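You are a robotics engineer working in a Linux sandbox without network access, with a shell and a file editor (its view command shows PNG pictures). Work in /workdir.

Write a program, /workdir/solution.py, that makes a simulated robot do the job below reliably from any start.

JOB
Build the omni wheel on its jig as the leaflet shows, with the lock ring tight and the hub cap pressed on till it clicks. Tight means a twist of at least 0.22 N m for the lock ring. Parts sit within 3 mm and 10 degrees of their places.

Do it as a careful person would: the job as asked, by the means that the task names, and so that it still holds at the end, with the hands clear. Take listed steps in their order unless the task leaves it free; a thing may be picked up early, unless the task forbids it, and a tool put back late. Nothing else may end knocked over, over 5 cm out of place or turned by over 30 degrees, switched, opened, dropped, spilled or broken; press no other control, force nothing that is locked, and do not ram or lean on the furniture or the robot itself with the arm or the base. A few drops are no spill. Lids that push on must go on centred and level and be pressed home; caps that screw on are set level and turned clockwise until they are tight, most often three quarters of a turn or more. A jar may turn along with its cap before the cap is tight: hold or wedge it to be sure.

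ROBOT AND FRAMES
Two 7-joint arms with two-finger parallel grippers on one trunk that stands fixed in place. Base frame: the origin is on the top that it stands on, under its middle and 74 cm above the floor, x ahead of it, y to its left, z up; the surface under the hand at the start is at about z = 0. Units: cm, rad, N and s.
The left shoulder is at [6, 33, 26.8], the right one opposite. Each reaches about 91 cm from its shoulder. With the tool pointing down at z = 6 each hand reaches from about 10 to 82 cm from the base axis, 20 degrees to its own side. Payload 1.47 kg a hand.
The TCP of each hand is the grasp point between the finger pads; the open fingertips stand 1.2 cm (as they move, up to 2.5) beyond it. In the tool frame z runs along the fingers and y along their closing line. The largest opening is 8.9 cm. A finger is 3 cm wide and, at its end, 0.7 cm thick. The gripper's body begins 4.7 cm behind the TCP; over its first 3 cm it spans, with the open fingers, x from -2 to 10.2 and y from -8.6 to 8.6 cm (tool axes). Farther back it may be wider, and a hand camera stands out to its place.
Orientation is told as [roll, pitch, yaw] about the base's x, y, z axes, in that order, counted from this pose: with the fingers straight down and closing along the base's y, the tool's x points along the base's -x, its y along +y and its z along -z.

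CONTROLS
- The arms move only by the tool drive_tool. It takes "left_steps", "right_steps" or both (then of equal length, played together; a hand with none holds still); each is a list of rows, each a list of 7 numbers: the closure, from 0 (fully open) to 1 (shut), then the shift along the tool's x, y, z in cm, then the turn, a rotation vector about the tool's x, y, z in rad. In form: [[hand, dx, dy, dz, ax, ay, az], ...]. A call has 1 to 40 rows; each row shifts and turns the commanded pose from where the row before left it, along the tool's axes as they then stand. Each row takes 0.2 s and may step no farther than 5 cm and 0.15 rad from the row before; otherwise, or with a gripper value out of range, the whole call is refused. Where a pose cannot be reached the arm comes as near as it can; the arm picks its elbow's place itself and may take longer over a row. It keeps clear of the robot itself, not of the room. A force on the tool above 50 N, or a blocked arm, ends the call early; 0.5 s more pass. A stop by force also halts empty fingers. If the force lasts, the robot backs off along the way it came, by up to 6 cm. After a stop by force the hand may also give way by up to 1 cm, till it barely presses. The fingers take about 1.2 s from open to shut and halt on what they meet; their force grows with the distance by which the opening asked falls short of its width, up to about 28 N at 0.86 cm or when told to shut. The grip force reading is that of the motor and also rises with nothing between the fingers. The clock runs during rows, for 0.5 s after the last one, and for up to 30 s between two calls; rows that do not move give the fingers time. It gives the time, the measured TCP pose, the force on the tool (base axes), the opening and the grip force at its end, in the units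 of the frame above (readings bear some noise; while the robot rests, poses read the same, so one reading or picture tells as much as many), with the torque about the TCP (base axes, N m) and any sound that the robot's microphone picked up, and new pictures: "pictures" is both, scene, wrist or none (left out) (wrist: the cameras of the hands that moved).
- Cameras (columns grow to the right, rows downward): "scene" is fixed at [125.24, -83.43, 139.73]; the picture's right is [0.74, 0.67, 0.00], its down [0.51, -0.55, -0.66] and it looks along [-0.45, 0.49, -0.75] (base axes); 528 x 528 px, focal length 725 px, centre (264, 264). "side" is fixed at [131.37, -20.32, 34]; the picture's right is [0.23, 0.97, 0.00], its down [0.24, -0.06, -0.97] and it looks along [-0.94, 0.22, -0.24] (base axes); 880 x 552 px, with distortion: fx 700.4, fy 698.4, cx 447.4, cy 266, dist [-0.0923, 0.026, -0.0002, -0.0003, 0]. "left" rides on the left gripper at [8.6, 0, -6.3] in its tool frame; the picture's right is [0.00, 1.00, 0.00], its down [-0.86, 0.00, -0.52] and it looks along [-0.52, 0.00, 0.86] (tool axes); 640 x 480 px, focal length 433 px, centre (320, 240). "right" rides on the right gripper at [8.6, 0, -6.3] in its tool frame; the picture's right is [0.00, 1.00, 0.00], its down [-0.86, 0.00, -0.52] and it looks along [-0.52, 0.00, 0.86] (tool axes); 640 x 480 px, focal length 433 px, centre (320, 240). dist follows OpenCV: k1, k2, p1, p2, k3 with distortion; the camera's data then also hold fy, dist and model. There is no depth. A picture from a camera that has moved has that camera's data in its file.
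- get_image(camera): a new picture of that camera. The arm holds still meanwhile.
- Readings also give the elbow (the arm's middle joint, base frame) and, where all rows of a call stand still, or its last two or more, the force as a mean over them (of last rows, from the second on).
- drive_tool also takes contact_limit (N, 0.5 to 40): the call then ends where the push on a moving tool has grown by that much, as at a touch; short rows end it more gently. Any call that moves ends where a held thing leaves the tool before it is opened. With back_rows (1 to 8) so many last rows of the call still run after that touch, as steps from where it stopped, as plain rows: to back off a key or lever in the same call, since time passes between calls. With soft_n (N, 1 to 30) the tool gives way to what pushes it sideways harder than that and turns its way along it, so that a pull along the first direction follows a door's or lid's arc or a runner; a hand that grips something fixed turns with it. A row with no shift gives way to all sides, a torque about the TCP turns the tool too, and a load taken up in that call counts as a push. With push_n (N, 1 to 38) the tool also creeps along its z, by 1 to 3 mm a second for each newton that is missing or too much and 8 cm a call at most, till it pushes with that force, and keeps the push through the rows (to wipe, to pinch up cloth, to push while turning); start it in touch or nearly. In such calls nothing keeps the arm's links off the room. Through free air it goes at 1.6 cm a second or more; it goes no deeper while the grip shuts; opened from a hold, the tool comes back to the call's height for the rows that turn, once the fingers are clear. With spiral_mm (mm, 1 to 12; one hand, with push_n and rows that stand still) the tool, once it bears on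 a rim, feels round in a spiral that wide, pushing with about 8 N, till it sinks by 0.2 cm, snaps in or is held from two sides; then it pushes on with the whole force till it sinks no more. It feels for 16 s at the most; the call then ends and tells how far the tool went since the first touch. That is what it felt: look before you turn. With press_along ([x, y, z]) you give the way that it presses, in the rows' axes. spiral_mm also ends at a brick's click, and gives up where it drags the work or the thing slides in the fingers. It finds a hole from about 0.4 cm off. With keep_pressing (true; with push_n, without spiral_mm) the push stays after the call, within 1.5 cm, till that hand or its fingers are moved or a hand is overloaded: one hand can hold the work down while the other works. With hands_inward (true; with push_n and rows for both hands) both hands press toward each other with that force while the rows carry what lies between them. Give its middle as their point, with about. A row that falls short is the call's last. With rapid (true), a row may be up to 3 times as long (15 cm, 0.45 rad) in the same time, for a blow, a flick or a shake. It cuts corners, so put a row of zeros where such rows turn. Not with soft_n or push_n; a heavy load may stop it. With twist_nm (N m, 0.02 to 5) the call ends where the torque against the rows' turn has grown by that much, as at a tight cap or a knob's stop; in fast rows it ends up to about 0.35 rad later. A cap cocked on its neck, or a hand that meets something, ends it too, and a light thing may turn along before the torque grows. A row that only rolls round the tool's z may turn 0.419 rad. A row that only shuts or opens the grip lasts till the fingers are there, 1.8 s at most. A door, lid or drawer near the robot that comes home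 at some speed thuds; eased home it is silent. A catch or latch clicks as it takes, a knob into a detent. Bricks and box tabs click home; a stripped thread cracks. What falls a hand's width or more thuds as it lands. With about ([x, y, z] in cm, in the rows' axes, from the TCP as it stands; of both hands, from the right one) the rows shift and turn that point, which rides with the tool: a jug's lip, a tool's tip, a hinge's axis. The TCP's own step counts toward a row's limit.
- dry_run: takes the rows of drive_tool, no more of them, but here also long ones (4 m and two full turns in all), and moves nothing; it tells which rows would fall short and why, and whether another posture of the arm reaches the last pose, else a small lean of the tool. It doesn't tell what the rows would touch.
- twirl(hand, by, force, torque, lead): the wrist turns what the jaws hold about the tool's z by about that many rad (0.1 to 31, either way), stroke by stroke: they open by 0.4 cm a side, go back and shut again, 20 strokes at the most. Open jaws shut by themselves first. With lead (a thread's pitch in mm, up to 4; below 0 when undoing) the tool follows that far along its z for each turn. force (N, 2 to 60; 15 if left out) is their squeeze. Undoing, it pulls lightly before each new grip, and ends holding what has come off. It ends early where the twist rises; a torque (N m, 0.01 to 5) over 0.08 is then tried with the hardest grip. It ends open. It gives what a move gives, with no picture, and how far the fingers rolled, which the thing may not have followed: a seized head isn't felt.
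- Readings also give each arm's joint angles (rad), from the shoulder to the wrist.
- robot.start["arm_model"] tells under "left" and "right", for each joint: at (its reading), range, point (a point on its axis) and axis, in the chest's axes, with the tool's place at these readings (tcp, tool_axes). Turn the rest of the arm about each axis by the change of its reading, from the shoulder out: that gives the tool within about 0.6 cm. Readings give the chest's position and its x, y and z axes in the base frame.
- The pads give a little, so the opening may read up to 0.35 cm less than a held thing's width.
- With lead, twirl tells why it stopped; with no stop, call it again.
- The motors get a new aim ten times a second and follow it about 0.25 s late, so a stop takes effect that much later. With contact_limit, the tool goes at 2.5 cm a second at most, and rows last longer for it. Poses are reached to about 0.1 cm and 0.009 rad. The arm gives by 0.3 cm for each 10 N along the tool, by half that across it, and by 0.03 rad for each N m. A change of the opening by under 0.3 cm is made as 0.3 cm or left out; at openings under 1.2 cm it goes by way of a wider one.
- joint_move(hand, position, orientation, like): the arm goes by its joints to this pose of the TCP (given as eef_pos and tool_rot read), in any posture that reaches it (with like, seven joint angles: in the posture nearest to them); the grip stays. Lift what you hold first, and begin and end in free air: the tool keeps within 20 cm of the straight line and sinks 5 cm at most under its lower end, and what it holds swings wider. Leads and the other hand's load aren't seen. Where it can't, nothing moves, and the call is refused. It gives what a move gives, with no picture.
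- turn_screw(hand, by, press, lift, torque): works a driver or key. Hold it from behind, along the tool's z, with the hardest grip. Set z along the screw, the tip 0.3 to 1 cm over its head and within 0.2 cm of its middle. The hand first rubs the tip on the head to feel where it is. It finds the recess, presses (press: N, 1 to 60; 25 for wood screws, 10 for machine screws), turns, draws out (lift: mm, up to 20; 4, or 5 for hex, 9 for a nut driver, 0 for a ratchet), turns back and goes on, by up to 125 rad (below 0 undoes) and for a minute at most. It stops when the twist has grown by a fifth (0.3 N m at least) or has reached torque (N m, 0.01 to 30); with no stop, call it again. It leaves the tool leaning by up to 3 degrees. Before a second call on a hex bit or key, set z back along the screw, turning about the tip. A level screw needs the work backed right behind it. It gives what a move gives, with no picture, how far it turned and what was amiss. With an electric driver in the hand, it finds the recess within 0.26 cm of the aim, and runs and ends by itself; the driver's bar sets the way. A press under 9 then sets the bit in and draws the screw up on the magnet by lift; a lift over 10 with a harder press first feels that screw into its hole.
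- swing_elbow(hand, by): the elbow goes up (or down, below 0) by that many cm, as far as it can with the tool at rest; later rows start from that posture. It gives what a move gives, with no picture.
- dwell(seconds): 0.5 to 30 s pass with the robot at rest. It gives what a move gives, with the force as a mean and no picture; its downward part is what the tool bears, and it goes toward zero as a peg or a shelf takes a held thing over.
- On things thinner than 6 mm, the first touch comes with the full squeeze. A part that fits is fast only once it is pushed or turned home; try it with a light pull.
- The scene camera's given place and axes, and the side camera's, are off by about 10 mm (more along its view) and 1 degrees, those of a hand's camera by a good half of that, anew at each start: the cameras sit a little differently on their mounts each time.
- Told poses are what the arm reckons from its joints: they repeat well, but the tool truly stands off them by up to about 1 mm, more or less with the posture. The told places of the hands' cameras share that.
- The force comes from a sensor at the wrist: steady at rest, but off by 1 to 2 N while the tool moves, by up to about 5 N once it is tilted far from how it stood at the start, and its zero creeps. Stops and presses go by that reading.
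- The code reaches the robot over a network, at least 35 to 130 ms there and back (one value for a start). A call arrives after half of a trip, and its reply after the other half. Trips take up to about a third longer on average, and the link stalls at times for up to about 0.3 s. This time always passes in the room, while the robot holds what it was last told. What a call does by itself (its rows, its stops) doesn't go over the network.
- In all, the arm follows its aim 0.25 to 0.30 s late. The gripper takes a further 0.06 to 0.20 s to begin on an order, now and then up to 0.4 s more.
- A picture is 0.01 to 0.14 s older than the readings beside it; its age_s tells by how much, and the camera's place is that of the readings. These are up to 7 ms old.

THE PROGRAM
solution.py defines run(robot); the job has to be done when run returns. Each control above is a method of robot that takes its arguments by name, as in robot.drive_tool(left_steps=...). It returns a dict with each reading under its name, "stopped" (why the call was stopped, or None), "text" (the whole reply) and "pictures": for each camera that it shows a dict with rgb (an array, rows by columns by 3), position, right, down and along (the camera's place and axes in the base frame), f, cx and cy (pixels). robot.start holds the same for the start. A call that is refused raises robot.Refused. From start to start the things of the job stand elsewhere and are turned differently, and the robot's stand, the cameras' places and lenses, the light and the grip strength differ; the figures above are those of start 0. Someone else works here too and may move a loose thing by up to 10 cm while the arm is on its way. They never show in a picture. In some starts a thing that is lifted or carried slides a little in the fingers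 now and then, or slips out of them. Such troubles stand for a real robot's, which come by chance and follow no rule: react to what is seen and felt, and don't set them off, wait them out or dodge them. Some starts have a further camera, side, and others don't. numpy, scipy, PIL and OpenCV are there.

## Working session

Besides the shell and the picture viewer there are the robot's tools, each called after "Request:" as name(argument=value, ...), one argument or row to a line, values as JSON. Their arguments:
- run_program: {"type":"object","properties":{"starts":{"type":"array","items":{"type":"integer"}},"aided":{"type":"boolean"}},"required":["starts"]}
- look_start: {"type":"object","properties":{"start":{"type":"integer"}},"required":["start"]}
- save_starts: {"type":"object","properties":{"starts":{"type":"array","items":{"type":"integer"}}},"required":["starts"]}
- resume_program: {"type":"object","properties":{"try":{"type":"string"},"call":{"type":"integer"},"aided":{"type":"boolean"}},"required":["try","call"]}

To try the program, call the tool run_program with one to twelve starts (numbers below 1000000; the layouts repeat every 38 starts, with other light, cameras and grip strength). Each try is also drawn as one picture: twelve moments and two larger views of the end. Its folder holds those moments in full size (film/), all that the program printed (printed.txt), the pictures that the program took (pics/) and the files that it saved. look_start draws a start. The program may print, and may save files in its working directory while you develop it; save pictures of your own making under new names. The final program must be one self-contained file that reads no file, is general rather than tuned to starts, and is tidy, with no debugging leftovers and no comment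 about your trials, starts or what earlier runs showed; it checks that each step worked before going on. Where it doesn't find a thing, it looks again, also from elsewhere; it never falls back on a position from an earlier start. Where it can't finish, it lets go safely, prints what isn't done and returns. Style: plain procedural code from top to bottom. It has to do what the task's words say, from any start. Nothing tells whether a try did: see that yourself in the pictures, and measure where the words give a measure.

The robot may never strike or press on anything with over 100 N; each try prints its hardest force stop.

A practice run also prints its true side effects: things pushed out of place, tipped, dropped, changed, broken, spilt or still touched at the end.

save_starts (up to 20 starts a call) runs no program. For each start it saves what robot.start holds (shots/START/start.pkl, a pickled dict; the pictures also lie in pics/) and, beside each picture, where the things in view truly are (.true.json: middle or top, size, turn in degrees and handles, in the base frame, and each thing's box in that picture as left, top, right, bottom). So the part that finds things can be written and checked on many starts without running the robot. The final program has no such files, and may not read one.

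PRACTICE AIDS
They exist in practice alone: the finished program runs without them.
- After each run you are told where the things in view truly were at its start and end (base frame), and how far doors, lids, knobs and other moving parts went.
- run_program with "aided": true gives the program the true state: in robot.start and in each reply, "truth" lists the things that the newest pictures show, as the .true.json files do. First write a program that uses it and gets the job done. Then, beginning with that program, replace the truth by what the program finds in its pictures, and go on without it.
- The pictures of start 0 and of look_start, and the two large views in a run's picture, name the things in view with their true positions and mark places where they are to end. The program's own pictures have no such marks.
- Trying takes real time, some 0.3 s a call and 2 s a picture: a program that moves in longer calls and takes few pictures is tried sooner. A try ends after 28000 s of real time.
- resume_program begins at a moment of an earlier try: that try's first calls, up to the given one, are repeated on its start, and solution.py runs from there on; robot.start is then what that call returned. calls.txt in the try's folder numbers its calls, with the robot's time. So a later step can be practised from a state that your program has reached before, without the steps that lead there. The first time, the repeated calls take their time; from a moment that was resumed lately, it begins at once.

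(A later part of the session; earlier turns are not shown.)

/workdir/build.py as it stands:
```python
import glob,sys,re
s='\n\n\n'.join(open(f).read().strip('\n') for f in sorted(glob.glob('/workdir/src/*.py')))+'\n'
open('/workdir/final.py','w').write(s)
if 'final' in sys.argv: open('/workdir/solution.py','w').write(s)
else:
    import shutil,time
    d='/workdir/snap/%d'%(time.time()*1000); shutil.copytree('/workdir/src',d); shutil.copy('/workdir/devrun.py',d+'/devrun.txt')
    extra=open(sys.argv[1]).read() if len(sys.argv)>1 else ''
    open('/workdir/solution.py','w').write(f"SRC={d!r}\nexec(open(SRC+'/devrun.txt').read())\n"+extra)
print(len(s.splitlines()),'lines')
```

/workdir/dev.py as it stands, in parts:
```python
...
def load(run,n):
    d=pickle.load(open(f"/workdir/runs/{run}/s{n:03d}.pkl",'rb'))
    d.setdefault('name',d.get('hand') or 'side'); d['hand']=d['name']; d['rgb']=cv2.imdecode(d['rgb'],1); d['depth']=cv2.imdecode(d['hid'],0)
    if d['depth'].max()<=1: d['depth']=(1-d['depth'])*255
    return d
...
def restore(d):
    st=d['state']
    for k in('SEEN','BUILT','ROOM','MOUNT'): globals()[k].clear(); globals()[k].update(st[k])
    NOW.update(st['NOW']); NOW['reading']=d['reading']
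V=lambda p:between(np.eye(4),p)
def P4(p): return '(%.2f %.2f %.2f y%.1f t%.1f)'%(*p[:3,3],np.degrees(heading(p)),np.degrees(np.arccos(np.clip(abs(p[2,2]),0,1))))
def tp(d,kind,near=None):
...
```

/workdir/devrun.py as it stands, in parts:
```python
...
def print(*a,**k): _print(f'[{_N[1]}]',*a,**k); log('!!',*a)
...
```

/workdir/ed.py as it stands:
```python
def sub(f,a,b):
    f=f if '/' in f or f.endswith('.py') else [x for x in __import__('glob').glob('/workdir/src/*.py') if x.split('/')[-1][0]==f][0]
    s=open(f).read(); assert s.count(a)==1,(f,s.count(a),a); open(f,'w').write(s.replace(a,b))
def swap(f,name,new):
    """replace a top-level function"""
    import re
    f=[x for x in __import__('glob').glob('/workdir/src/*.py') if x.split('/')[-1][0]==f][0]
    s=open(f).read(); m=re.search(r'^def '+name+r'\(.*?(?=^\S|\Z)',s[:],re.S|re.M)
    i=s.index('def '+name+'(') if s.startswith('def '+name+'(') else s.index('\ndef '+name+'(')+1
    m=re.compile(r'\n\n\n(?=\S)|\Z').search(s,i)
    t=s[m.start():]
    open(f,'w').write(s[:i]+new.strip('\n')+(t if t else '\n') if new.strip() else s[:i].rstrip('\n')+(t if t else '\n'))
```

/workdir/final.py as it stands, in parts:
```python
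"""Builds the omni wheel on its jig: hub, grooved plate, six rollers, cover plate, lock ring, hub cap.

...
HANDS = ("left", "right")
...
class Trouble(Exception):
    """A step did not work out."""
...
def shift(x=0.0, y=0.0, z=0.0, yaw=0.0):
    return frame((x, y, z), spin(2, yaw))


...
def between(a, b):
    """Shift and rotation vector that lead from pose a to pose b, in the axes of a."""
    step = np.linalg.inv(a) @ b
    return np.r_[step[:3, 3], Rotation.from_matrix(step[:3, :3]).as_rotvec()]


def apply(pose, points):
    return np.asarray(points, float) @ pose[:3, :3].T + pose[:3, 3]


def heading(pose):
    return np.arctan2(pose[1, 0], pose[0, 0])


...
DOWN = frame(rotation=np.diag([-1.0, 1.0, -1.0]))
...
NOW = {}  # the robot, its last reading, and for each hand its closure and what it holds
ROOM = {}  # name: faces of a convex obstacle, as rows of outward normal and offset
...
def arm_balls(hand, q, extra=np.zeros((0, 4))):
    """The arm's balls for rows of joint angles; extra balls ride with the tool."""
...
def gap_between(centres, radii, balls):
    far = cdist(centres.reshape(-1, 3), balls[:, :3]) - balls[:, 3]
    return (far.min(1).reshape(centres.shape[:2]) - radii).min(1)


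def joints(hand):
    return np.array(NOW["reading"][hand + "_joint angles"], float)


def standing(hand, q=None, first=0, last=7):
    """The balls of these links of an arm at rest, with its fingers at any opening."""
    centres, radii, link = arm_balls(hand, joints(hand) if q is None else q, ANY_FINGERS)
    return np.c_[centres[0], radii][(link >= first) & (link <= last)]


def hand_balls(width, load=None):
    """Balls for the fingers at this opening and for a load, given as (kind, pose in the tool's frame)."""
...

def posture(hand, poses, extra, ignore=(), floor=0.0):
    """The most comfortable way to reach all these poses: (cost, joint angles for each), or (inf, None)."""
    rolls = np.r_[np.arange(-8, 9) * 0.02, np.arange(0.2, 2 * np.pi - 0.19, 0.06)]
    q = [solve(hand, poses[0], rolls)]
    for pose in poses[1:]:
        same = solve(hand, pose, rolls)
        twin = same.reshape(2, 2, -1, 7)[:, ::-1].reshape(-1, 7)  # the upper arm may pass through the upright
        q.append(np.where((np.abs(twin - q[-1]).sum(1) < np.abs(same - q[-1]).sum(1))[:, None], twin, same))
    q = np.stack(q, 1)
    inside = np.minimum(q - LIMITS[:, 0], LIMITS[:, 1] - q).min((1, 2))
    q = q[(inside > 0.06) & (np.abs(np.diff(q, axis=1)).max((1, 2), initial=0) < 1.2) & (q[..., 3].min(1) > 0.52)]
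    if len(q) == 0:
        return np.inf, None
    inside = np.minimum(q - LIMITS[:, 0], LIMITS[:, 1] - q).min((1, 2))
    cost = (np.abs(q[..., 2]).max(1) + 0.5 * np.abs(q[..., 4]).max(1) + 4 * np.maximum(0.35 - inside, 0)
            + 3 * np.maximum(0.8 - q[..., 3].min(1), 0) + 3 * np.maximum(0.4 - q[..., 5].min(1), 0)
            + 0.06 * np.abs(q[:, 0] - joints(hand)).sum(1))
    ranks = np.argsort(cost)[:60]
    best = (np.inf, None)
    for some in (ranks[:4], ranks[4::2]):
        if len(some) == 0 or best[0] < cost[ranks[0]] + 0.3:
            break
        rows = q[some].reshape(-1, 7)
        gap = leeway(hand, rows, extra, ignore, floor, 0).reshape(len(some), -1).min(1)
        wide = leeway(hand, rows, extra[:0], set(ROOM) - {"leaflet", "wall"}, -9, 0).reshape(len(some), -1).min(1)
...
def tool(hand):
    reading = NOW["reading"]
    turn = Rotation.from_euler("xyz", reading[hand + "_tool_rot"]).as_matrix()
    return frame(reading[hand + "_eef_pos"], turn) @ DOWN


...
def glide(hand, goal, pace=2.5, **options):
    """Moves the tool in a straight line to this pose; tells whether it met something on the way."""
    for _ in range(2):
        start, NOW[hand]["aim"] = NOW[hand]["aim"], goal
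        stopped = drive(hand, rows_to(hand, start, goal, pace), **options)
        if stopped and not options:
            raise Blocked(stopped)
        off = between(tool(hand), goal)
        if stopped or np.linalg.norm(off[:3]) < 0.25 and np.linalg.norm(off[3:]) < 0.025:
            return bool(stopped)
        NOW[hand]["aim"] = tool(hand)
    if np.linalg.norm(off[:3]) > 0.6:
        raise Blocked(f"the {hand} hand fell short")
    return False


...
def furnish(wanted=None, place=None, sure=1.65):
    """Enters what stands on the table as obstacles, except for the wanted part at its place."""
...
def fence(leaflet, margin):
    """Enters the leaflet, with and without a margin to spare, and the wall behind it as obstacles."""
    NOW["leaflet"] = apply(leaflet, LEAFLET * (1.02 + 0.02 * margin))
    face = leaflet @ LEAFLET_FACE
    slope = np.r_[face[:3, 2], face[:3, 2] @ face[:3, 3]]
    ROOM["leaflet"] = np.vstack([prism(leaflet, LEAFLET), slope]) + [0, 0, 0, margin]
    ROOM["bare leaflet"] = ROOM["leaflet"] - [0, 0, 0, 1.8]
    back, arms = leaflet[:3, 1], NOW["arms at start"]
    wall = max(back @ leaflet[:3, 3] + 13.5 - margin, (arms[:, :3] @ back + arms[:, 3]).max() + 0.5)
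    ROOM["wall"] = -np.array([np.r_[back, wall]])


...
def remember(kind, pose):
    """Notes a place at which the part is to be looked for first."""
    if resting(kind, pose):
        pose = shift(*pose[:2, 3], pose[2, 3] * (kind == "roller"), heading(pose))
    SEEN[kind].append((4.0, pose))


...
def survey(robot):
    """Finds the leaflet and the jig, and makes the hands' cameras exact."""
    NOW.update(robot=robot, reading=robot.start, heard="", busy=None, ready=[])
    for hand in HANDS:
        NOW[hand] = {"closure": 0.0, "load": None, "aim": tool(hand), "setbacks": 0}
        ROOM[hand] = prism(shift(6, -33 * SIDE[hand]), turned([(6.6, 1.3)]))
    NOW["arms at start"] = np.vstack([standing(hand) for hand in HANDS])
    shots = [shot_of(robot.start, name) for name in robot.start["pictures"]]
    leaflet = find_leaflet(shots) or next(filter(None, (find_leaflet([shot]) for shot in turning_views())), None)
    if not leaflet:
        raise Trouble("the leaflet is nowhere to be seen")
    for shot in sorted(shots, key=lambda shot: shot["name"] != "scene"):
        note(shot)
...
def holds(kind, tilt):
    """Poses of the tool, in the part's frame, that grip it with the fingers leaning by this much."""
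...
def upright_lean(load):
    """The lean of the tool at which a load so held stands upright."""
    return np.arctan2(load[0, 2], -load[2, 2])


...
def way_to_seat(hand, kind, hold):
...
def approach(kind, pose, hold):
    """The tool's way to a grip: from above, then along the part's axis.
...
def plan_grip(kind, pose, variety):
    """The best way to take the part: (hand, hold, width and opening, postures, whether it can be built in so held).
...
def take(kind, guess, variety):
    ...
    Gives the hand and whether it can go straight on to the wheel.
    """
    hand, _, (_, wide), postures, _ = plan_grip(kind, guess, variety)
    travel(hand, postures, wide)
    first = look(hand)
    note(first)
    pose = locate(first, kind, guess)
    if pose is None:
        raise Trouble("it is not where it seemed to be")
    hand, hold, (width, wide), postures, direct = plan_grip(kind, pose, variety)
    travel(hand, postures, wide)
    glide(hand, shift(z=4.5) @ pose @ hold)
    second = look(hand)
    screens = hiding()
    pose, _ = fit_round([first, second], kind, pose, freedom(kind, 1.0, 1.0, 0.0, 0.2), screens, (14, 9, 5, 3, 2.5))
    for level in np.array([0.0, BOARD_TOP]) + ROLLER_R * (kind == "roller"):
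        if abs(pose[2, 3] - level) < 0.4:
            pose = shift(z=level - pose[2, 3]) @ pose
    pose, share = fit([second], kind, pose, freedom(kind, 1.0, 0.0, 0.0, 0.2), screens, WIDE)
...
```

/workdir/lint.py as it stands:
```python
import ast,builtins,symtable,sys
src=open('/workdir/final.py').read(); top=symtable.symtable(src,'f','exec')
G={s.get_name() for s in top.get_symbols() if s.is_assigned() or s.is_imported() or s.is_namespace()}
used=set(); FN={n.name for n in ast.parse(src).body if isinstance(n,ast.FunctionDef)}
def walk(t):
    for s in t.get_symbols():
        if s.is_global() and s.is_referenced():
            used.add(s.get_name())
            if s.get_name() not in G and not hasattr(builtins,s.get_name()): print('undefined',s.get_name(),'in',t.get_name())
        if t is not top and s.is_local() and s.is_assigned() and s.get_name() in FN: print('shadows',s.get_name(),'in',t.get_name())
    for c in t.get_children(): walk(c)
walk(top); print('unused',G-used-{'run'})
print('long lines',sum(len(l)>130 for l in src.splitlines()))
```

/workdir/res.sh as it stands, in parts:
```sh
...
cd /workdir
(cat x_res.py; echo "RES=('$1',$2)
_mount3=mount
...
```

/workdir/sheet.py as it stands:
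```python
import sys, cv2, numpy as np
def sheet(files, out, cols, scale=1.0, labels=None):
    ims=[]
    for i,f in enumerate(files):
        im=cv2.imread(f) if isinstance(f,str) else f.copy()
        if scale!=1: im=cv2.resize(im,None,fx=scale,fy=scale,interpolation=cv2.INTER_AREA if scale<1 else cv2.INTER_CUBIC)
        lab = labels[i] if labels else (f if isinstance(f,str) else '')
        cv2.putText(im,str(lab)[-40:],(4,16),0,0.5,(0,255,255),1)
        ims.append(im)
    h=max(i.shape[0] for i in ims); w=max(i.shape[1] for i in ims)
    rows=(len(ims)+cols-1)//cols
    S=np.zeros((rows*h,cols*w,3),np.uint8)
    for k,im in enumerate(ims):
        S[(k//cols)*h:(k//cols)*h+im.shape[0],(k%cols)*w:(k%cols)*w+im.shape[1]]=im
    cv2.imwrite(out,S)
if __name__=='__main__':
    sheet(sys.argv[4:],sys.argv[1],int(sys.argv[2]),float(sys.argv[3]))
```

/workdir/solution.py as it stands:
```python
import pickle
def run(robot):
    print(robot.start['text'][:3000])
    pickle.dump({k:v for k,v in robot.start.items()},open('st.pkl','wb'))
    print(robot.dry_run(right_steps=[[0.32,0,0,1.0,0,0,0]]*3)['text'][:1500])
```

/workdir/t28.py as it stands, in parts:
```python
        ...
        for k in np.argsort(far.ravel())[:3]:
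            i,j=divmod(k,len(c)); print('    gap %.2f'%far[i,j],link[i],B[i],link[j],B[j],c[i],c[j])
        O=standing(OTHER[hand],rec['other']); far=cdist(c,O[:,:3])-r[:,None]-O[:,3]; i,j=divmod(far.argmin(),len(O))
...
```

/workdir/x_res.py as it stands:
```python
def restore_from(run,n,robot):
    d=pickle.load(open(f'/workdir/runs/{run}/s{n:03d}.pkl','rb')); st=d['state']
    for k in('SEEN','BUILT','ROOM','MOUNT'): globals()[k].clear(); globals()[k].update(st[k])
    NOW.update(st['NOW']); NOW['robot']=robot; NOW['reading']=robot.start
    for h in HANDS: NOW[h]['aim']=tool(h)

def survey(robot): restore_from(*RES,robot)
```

```bash
cd /workdir && cat > t48.py <<'EOF'
from dev import *
st=pickle.load(open('runs/071_start2163/st.pkl','rb'))
d=load('064_start2125',125); restore(d); NOW['reading']=st
ROOM['bare leaflet']=ROOM['leaflet']-[0,0,0,1.8]
def report(q,w=6.0):
    c,r,l=arm_balls('right',q,hand_balls(w)); c=c[0]
    oc,orr,ol=arm_balls('left',joints('left'),ANY_FINGERS); oc=oc[0]
    for name,B,BL in (('mast',MAST_BALLS,np.arange(len(MAST_BALLS))),('left',np.c_[oc,orr],ol)):
        G=cdist(c,B[:,:3])-r[:,None]-B[:,3]; G[l<2]=99
        for k in range(2,8):
            g=np.where((l==k)[:,None],G,99); i,j=np.unravel_index(g.argmin(),g.shape)
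            if g[i,j]<7: print('  ',name,'link',k,'gap %.2f'%g[i,j],c[i],r[i],B[j],BL[j])
q=joints('right'); report(q)
furnish('cover plate',shift(18,24.6))
pose=shift(18,24.6,0,np.radians(48))
for hold in holds('cover plate',0.):
    c,p=posture('right',approach('cover plate',pose,hold),hand_balls(6.0),(),-.6)
    print('%.2f'%heading(pose@hold@DOWN),c,None if p is None else p[-1], way_to_seat('right','cover plate',hold)[0])
    if p is not None: report(p[-1])
EOF
python3 t48.py; python3 - <<'EOF'
import json,glob
from scipy.spatial.transform import Rotation
import numpy as np
for f in sorted(glob.glob('/workdir/runs/070_start2163/pics/*_right.json')):
    n=int(f.split('/')[-1][:3])
    if 360<n<480:
        j=json.load(open(f)); print(n,np.round(j['position'],1),np.round(j['right'],2))
EOF
```

```text
   mast link 3 gap 5.07 [-1.469 -9.923 44.314] 5.0 [-9.087  0.    41.304  2.8  ] 20
   left link 6 gap 4.36 [13.447 20.799 29.544] 4.4 [ 6.  33.  26.8  5.8] 0
   left link 7 gap 2.48 [14.121 28.146  9.202] 1.8 [ 6.   33.    8.55  5.2 ] 0
0.84 1.0740093943546722 [ 1.365  0.651 -0.     1.726  0.     0.765 -2.614] 0.25080669129628275
   left link 6 gap 4.63 [18.    24.6   25.253] 4.3 [ 6.  33.  26.8  5.8] 0
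   left link 7 gap 2.41 [13.987 28.213  7.227] 1.8 [ 6.   33.    8.55  5.2 ] 0
1.88 1.6714918870363045 [ 1.365  0.651  0.     1.726 -0.     0.765  2.622] 0.2508066912962881
   left link 6 gap 4.63 [18.    24.6   25.253] 4.3 [ 6.  33.  26.8  5.8] 0
   left link 7 gap 3.33 [16.579 28.975 14.906] 2.9 [ 6.  33.  13.3  5.2] 0
2.93 inf None 0.2508066912962812
-2.30 1.262504953570056 [ 1.365  0.651 -0.     1.726  0.     0.765  0.528] 0.25080669129628275
   left link 6 gap 4.63 [18.    24.6   25.253] 4.3 [ 6.  33.  26.8  5.8] 0
   left link 7 gap 2.41 [13.987 28.213  7.227] 1.8 [ 6.   33.    8.55  5.2 ] 0
-1.26 inf None 0.2508066912962863
-0.21 inf None 0.2508066912962864
400 [12.5 18.2 18.1] [-0.71  0.7  -0.  ]
406 [12.3 18.1 13.6] [-0.74  0.67 -0.  ]
418 [12.2 18.6 18.1] [-0.72  0.7  -0.  ]
423 [12.2 18.2 13.6] [-0.74  0.67 -0.  ]
436 [12.2 18.7 18.1] [-0.71  0.7  -0.  ]
441 [12.2 18.2 13.6] [-0.74  0.67 -0.  ]
455 [ 55.2 -65.4  18.1] [-0.48  0.88  0.  ]
461 [ 8.6 -4.7 34.4] [-0.48  0.88 -0.  ]
464 [41.5 -7.1 34.4] [-0.6 -0.8  0. ]
467 [30.1 23.8 34.4] [ 0.98 -0.22 -0.  ]
472 [12.4 22.9 23.9] [-0.29  0.96 -0.  ]
```

```bash
cd /workdir && cat > e53.py <<'EOF'
from ed import *
sub('d','''def posture(hand, poses, extra, ignore=(), floor=0.0):''','''def risk(hand, poses, extra):
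    """The cost of poses that the robot may balk at: close by an arm's foot, or like one that it fell short of."""
    feet = np.vstack([standing(one, last=0) for one in HANDS])
    gap = gap_between(np.stack([apply(pose, extra[:, :3]) for pose in poses]), extra[:, 3], feet).min()
    offs = [between(pose, missed) * (1, 1, 1, 5, 5, 5) for pose in poses for missed in NOW[hand]["missed"]]
    return 3 * np.clip(3.2 - gap, 0, 0.8) + 2 * sum(np.linalg.norm(off) < 1.5 for off in offs)


def posture(hand, poses, extra, ignore=(), floor=0.0):''')
sub('d','''            + 0.06 * np.abs(q[:, 0] - joints(hand)).sum(1))''','''            + 0.06 * np.abs(q[:, 0] - joints(hand)).sum(1) + risk(hand, poses, extra))''')
sub('e','''    if np.linalg.norm(off[:3]) > 0.6:
''','''    if np.linalg.norm(off[:3]) > 0.6:
        NOW[hand]["missed"].append(goal)
''')
sub('f','''"aim": tool(hand), "setbacks": 0}''','''"aim": tool(hand), "setbacks": 0, "missed": []}''')
sub('g','''        raise Trouble("it is not where it seemed to be")
''','''        raise Trouble("it is not where it seemed to be")
    remember(kind, pose)
''')
sub('dev.py',"NOW.update(st['NOW']); NOW['reading']=d['reading']","NOW.update(st['NOW']); NOW['reading']=d['reading']\n    for h in HANDS: NOW[h].setdefault('missed',[])\n    ROOM.setdefault('bare leaflet',ROOM['leaflet']-[0,0,0,1.8])")
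sub('x_res.py',"    for h in HANDS: NOW[h]['aim']=tool(h)","    for h in HANDS: NOW[h]['aim']=tool(h); NOW[h].setdefault('missed',[])\n    ROOM.setdefault('bare leaflet',ROOM['leaflet']-[0,0,0,1.8])")
EOF
PYTHONPATH=. python3 e53.py && python3 wrapl.py -v; python3 lint.py; python3 t48.py | grep -v "^  "; grep -l "plan_grip" t*.py; grep -h "fell short" runs/0[3-6]*/printed.txt | sed 's/^\[[0-9]*\] //' | sort | uniq -c;  grep -l "fell short" runs/0[3-6]*/printed.txt
```

```text
unused set()
long lines 0
0.84 3.4587782249893286 [ 1.365  0.651 -0.     1.726  0.     0.765 -2.614] 0.25080669129628275
1.88 1.6714918870363045 [ 1.365  0.651  0.     1.726 -0.     0.765  2.622] 0.2508066912962881
2.93 inf None 0.2508066912962812
-2.30 3.647273784204718 [ 1.365  0.651 -0.     1.726  0.     0.765  0.528] 0.25080669129628275
-1.26 inf None 0.2508066912962863
-0.21 inf None 0.2508066912962864
t19.py
t27.py
t29.py
t47.py
      1 hub: the right hand fell short
      1 lock ring: the left hand fell short
runs/058_start2064/printed.txt
runs/066_start2143/printed.txt
```

```bash
cd /workdir && cat t29.py; echo ------; cat t27.py | head -40; cat runs/058_start2064/printed.txt
```

```text
from dev import *
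import glob,time
fs=sorted(glob.glob('runs/049_start2022/s*.pkl'))
n=[i+1 for i,f in enumerate(fs) if pickle.load(open(f,'rb'))['call']>=352][0]; print(n)
d=load('049_start2022',n); restore(d)
for kind in('cover plate','grooved plate'):
  for r in (80,84,85,86,87,88,89,90,91,92,93,94):
    a=np.arctan2(-10.2+33,90.2-6); p=shift(6+r*np.cos(a),-33+r*np.sin(a),0,np.radians(24))
    t=time.time()
    try: x=plan_grip(kind,p,0); print(kind,r,x[0],x[2],'%.2f'%upright_lean(np.linalg.inv(x[1])),x[3][-1],'%.1fs'%(time.time()-t))
    except Trouble as e: print(kind,r,e,'%.1fs'%(time.time()-t)); break
------
from dev import *
import time
for run,n,kind,pose in (('037_start148',22,'hub',np.load('hub_037_start148.npy')),('037_start133',20,'hub',np.load('hub_037_start133.npy')),
    ('037_start136',150,'hub cap',turned_over('hub cap',shift(33.4,-20.6,0.85)))):
    restore(load(run,n)); forget(kind,pose); t=time.time()
    try:
        r=plan_grip(kind,pose,0.3); T=pose@r[1]; print(run,r[0],r[2],P4(T),'x',T[:3,0],'y',T[:3,1],'z',T[:3,2],r[3],time.time()-t)
    except Trouble as e: print(run,e,time.time()-t)
lock ring: it slipped out of the fingers
lock ring: the left hand fell short
The wheel is built.
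```

```bash
cd /workdir && cat > t49.py <<'EOF'
from dev import *
import time
from multiprocessing import Pool
_risk=risk
K={'wheel hub':'hub'}
def one(run):
    global risk
    fs=sorted(glob.glob(f'runs/{run}/s*.pkl')); out=[]
    L=open(f'runs/{run}/log.txt').read().split('\n')
    import re
    seen=set()
    for l in L:
        m=re.match(r'\[(\d+) .*plan_grip ([a-z ]+) \((\S+) (\S+) (\S+) y(\S+) t0.0\)',l)
        if not m: continue
        call,kind=int(m[1]),m[2]; x,y,z,a=map(float,m.groups()[2:])
        if min(np.hypot(x-6,y-33),np.hypot(x-6,y+33))>19 or (kind,round(x/3),round(y/3)) in seen: continue
        n=None
        for i,f in enumerate(fs):
            if pickle.load(open(f,'rb'))['call']==call: n=i+1
        if n is None: continue
        d=load(run,n)
        if 'origin' not in d['state']['NOW'] or len(d['state']['NOW']['ready'])<2: continue
        need={'hub':'jig','grooved plate':'hub','roller':'grooved plate','cover plate':'grooved plate','lock ring':'cover plate','hub cap':'lock ring'}[kind]
        if need not in d['state']['BUILT']: continue
        seen.add((kind,round(x/3),round(y/3)))
        pose=shift(x,y,z,np.radians(a)); s=f'{run} {kind} {x:.0f} {y:.0f}: '
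        for risk in (lambda *a:0,_risk):
            restore(d)
            try:
                r=plan_grip(kind,pose,0); s+=f' | {r[0]} lean {upright_lean(np.linalg.inv(r[1])):.2f} yaw {heading(pose@r[1]@DOWN):.2f} {r[4]} risk {_risk(r[0],approach(kind,pose,r[1]),hand_balls(r[2][1])):.1f}'
            except Trouble as e: s+=f' | {e}'
        out.append(s)
    return out
if __name__=='__main__':
    runs={}
    for d in sorted(glob.glob('runs/0[4-6]*/log.txt')):
        r=d.split('/')[1]
        if 'wheel is built' in open(d).read()[-300:] and '[0 t=0' in open(d).read()[:20]: runs[int(r.split('start')[1])%38]=r
    print(len(runs))
    with Pool(2) as P:
        for o in P.imap(one,runs.values()):
            for s in o: print(s,flush=True)
EOF
time python3 t49.py
```

```text
32
047_start1902 lock ring 10 -24:  | right lean -0.50 yaw -2.09 False risk 0.0 | right lean -0.50 yaw -2.09 False risk 0.0
047_start1904 hub cap 18 -40:  | right lean -0.20 yaw 2.62 True risk 0.0 | right lean -0.20 yaw 2.62 True risk 0.0
047_start1904 hub cap 18 -41:  | right lean -0.20 yaw 2.62 True risk 0.0 | right lean -0.20 yaw 2.62 True risk 0.0
066_start2143 hub 21 -25:  | left lean -0.00 yaw -0.83 True risk 0.0 | left lean -0.00 yaw -0.83 True risk 0.0
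066_start2146 lock ring 12 -20:  | left lean -0.00 yaw 2.09 True risk 0.1 | left lean -0.00 yaw 2.09 True risk 0.1
066_start2147 roller 22 -38:  | left lean -0.20 yaw -2.23 True risk 0.0 | left lean -0.20 yaw -2.23 True risk 0.0
066_start2147 roller 17 -44:  | right lean -0.40 yaw 3.14 True risk 0.0 | right lean -0.40 yaw 3.14 True risk 0.0
066_start2147 lock ring 6 -23:  | right lean -0.50 yaw -1.57 False risk 0.0 | right lean -0.50 yaw -1.57 False risk 0.0
066_start2147 lock ring 13 -18:  | left lean -0.00 yaw 2.09 True risk 0.0 | left lean -0.00 yaw 2.09 True risk 0.0
066_start2149 lock ring 11 -17:  | left lean -0.00 yaw 0.00 True risk 0.0 | left lean -0.00 yaw 0.00 True risk 0.0
066_start2150 hub 16 -22:  | left lean 0.00 yaw -2.96 True risk 0.0 | left lean 0.00 yaw -2.96 True risk 0.0
066_start2150 roller 24 -35:  | left lean 0.00 yaw 3.14 True risk 0.0 | left lean 0.00 yaw 3.14 True risk 0.0
066_start2151 cover plate 12 15:  | right lean 0.00 yaw -0.35 True risk 0.0 | right lean 0.00 yaw -0.35 True risk 0.0
047_start1924 grooved plate 7 15:  | right lean -0.00 yaw 0.48 True risk 0.0 | right lean -0.00 yaw 0.48 True risk 0.0
049_start2022 hub 14 -31:  | right lean -0.75 yaw -2.62 False risk 2.4 | right lean -0.75 yaw -2.62 False risk 2.4
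056_start2040 roller 20 -44:  | right lean -0.30 yaw 3.14 True risk 0.0 | right lean -0.30 yaw 3.14 True risk 0.0
056_start2040 roller 10 -48:  | right lean -0.40 yaw 3.14 True risk 0.0 | right lean -0.40 yaw 3.14 True risk 0.0
056_start2040 roller 16 -46:  | right lean -0.40 yaw 3.14 True risk 0.0 | right lean -0.40 yaw 3.14 True risk 0.0
064_start2117 lock ring 15 -42:  | right lean -0.40 yaw 2.09 False risk 0.0 | right lean -0.40 yaw 2.09 False risk 0.0
064_start2117 lock ring 19 -19:  | left lean -0.00 yaw 0.00 True risk 0.0 | left lean -0.00 yaw 0.00 True risk 0.0
056_start2042 grooved plate -8 21:  | right lean -0.00 yaw 1.92 True risk 0.0 | right lean -0.00 yaw 1.92 True risk 0.0
056_start2042 cover plate 18 22:  | right lean -0.00 yaw 0.40 True risk 0.0 | right lean -0.00 yaw 0.40 True risk 0.0
056_start2044 roller 24 -32:  | left lean 0.00 yaw 3.14 True risk 0.0 | left lean 0.00 yaw 3.14 True risk 0.0
056_start2044 roller 25 -32:  | left lean 0.00 yaw -1.98 True risk 0.0 | left lean 0.00 yaw -1.98 True risk 0.0
064_start2121 roller 23 -32:  | left lean 0.00 yaw 3.14 True risk 0.0 | left lean 0.00 yaw 3.14 True risk 0.0
056_start2047 cover plate 19 26:  | right lean -0.00 yaw 0.50 True risk 0.0 | right lean -0.00 yaw 0.50 True risk 0.0
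056_start2047 hub cap 20 -25:  | right lean -0.20 yaw -2.62 True risk 0.0 | right lean -0.20 yaw -2.62 True risk 0.0
063_start2086 roller 18 -44:  | right lean -0.40 yaw 3.14 True risk 0.0 | right lean -0.40 yaw 3.14 True risk 0.0
063_start2086 roller 18 -43:  | right lean -0.30 yaw 2.16 True risk 0.0 | right lean -0.30 yaw 2.16 True risk 0.0
063_start2086 roller 22 -41:  | right lean 0.20 yaw 0.00 True risk 0.0 | right lean 0.20 yaw 0.00 True risk 0.0
064_start2125 cover plate 18 24:  | right lean -0.00 yaw 1.85 True risk 0.0 | right lean -0.00 yaw 1.85 True risk 0.0
064_start2125 lock ring 16 -20:  | left lean 0.00 yaw 3.14 True risk 0.0 | left lean 0.00 yaw 3.14 True risk 0.0
064_start2129 cover plate 18 27:  | right lean 0.00 yaw -2.84 True risk 0.0 | right lean 0.00 yaw -2.84 True risk 0.0
064_start2137 hub 24 -31:  | left lean -0.00 yaw 1.08 True risk 0.0 | left lean -0.00 yaw 1.08 True risk 0.0
064_start2137 grooved plate 1 15:  | right lean 0.00 yaw 2.90 True risk 0.0 | right lean 0.00 yaw 2.90 True risk 0.0
064_start2137 roller 19 -41:  | right lean -0.40 yaw 3.14 True risk 0.0 | right lean -0.40 yaw 3.14 True risk 0.0
064_start2137 roller 20 -41:  | right lean -0.30 yaw 3.14 True risk 0.0 | right lean -0.30 yaw 3.14 True risk 0.0
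064_start2137 lock ring 10 -21:  | right lean -0.50 yaw -2.09 False risk 0.0 | right lean -0.50 yaw -2.09 False risk 0.0
064_start2137 lock ring 13 -16:  | left lean -0.00 yaw 2.09 True risk 0.0 | left lean -0.00 yaw 2.09 True risk 0.0
066_start2140 lock ring 8 -47:  | right lean -0.40 yaw 1.57 False risk 0.0 | right lean -0.40 yaw 1.57 False risk 0.0
real	1m24.575s
user	2m29.198s
sys	0m2.309s
```

```bash
cd /workdir && cat > t50.py <<'EOF'
from dev import *
d=load('064_start2125',125); restore(d)
pose=shift(18,24.6,0,np.radians(48))
for i in range(4):
    r=plan_grip('cover plate',pose,0.3*i); print(r[0],'%.2f %.2f'%(heading(pose@r[1]@DOWN),upright_lean(np.linalg.inv(r[1]))),r[4]); NOW[r[0]]['missed'].append(pose@r[1])
EOF
python3 t50.py; python3 build.py final && cp solution.py fallback_072.py && cp -r src src_072; python3 -c "print([s%38 for s in (2201,2164,2165,2166,2167,2168,2169,2170,2171,2172,2173,2174)], 2163%38)"
```

```text
right 1.88 -0.00 True
right 2.93 -0.10 True
right -2.30 0.00 True
right 1.88 -0.00 True
1937 lines
[35, 36, 37, 0, 1, 2, 3, 4, 5, 6, 7, 8] 35
```

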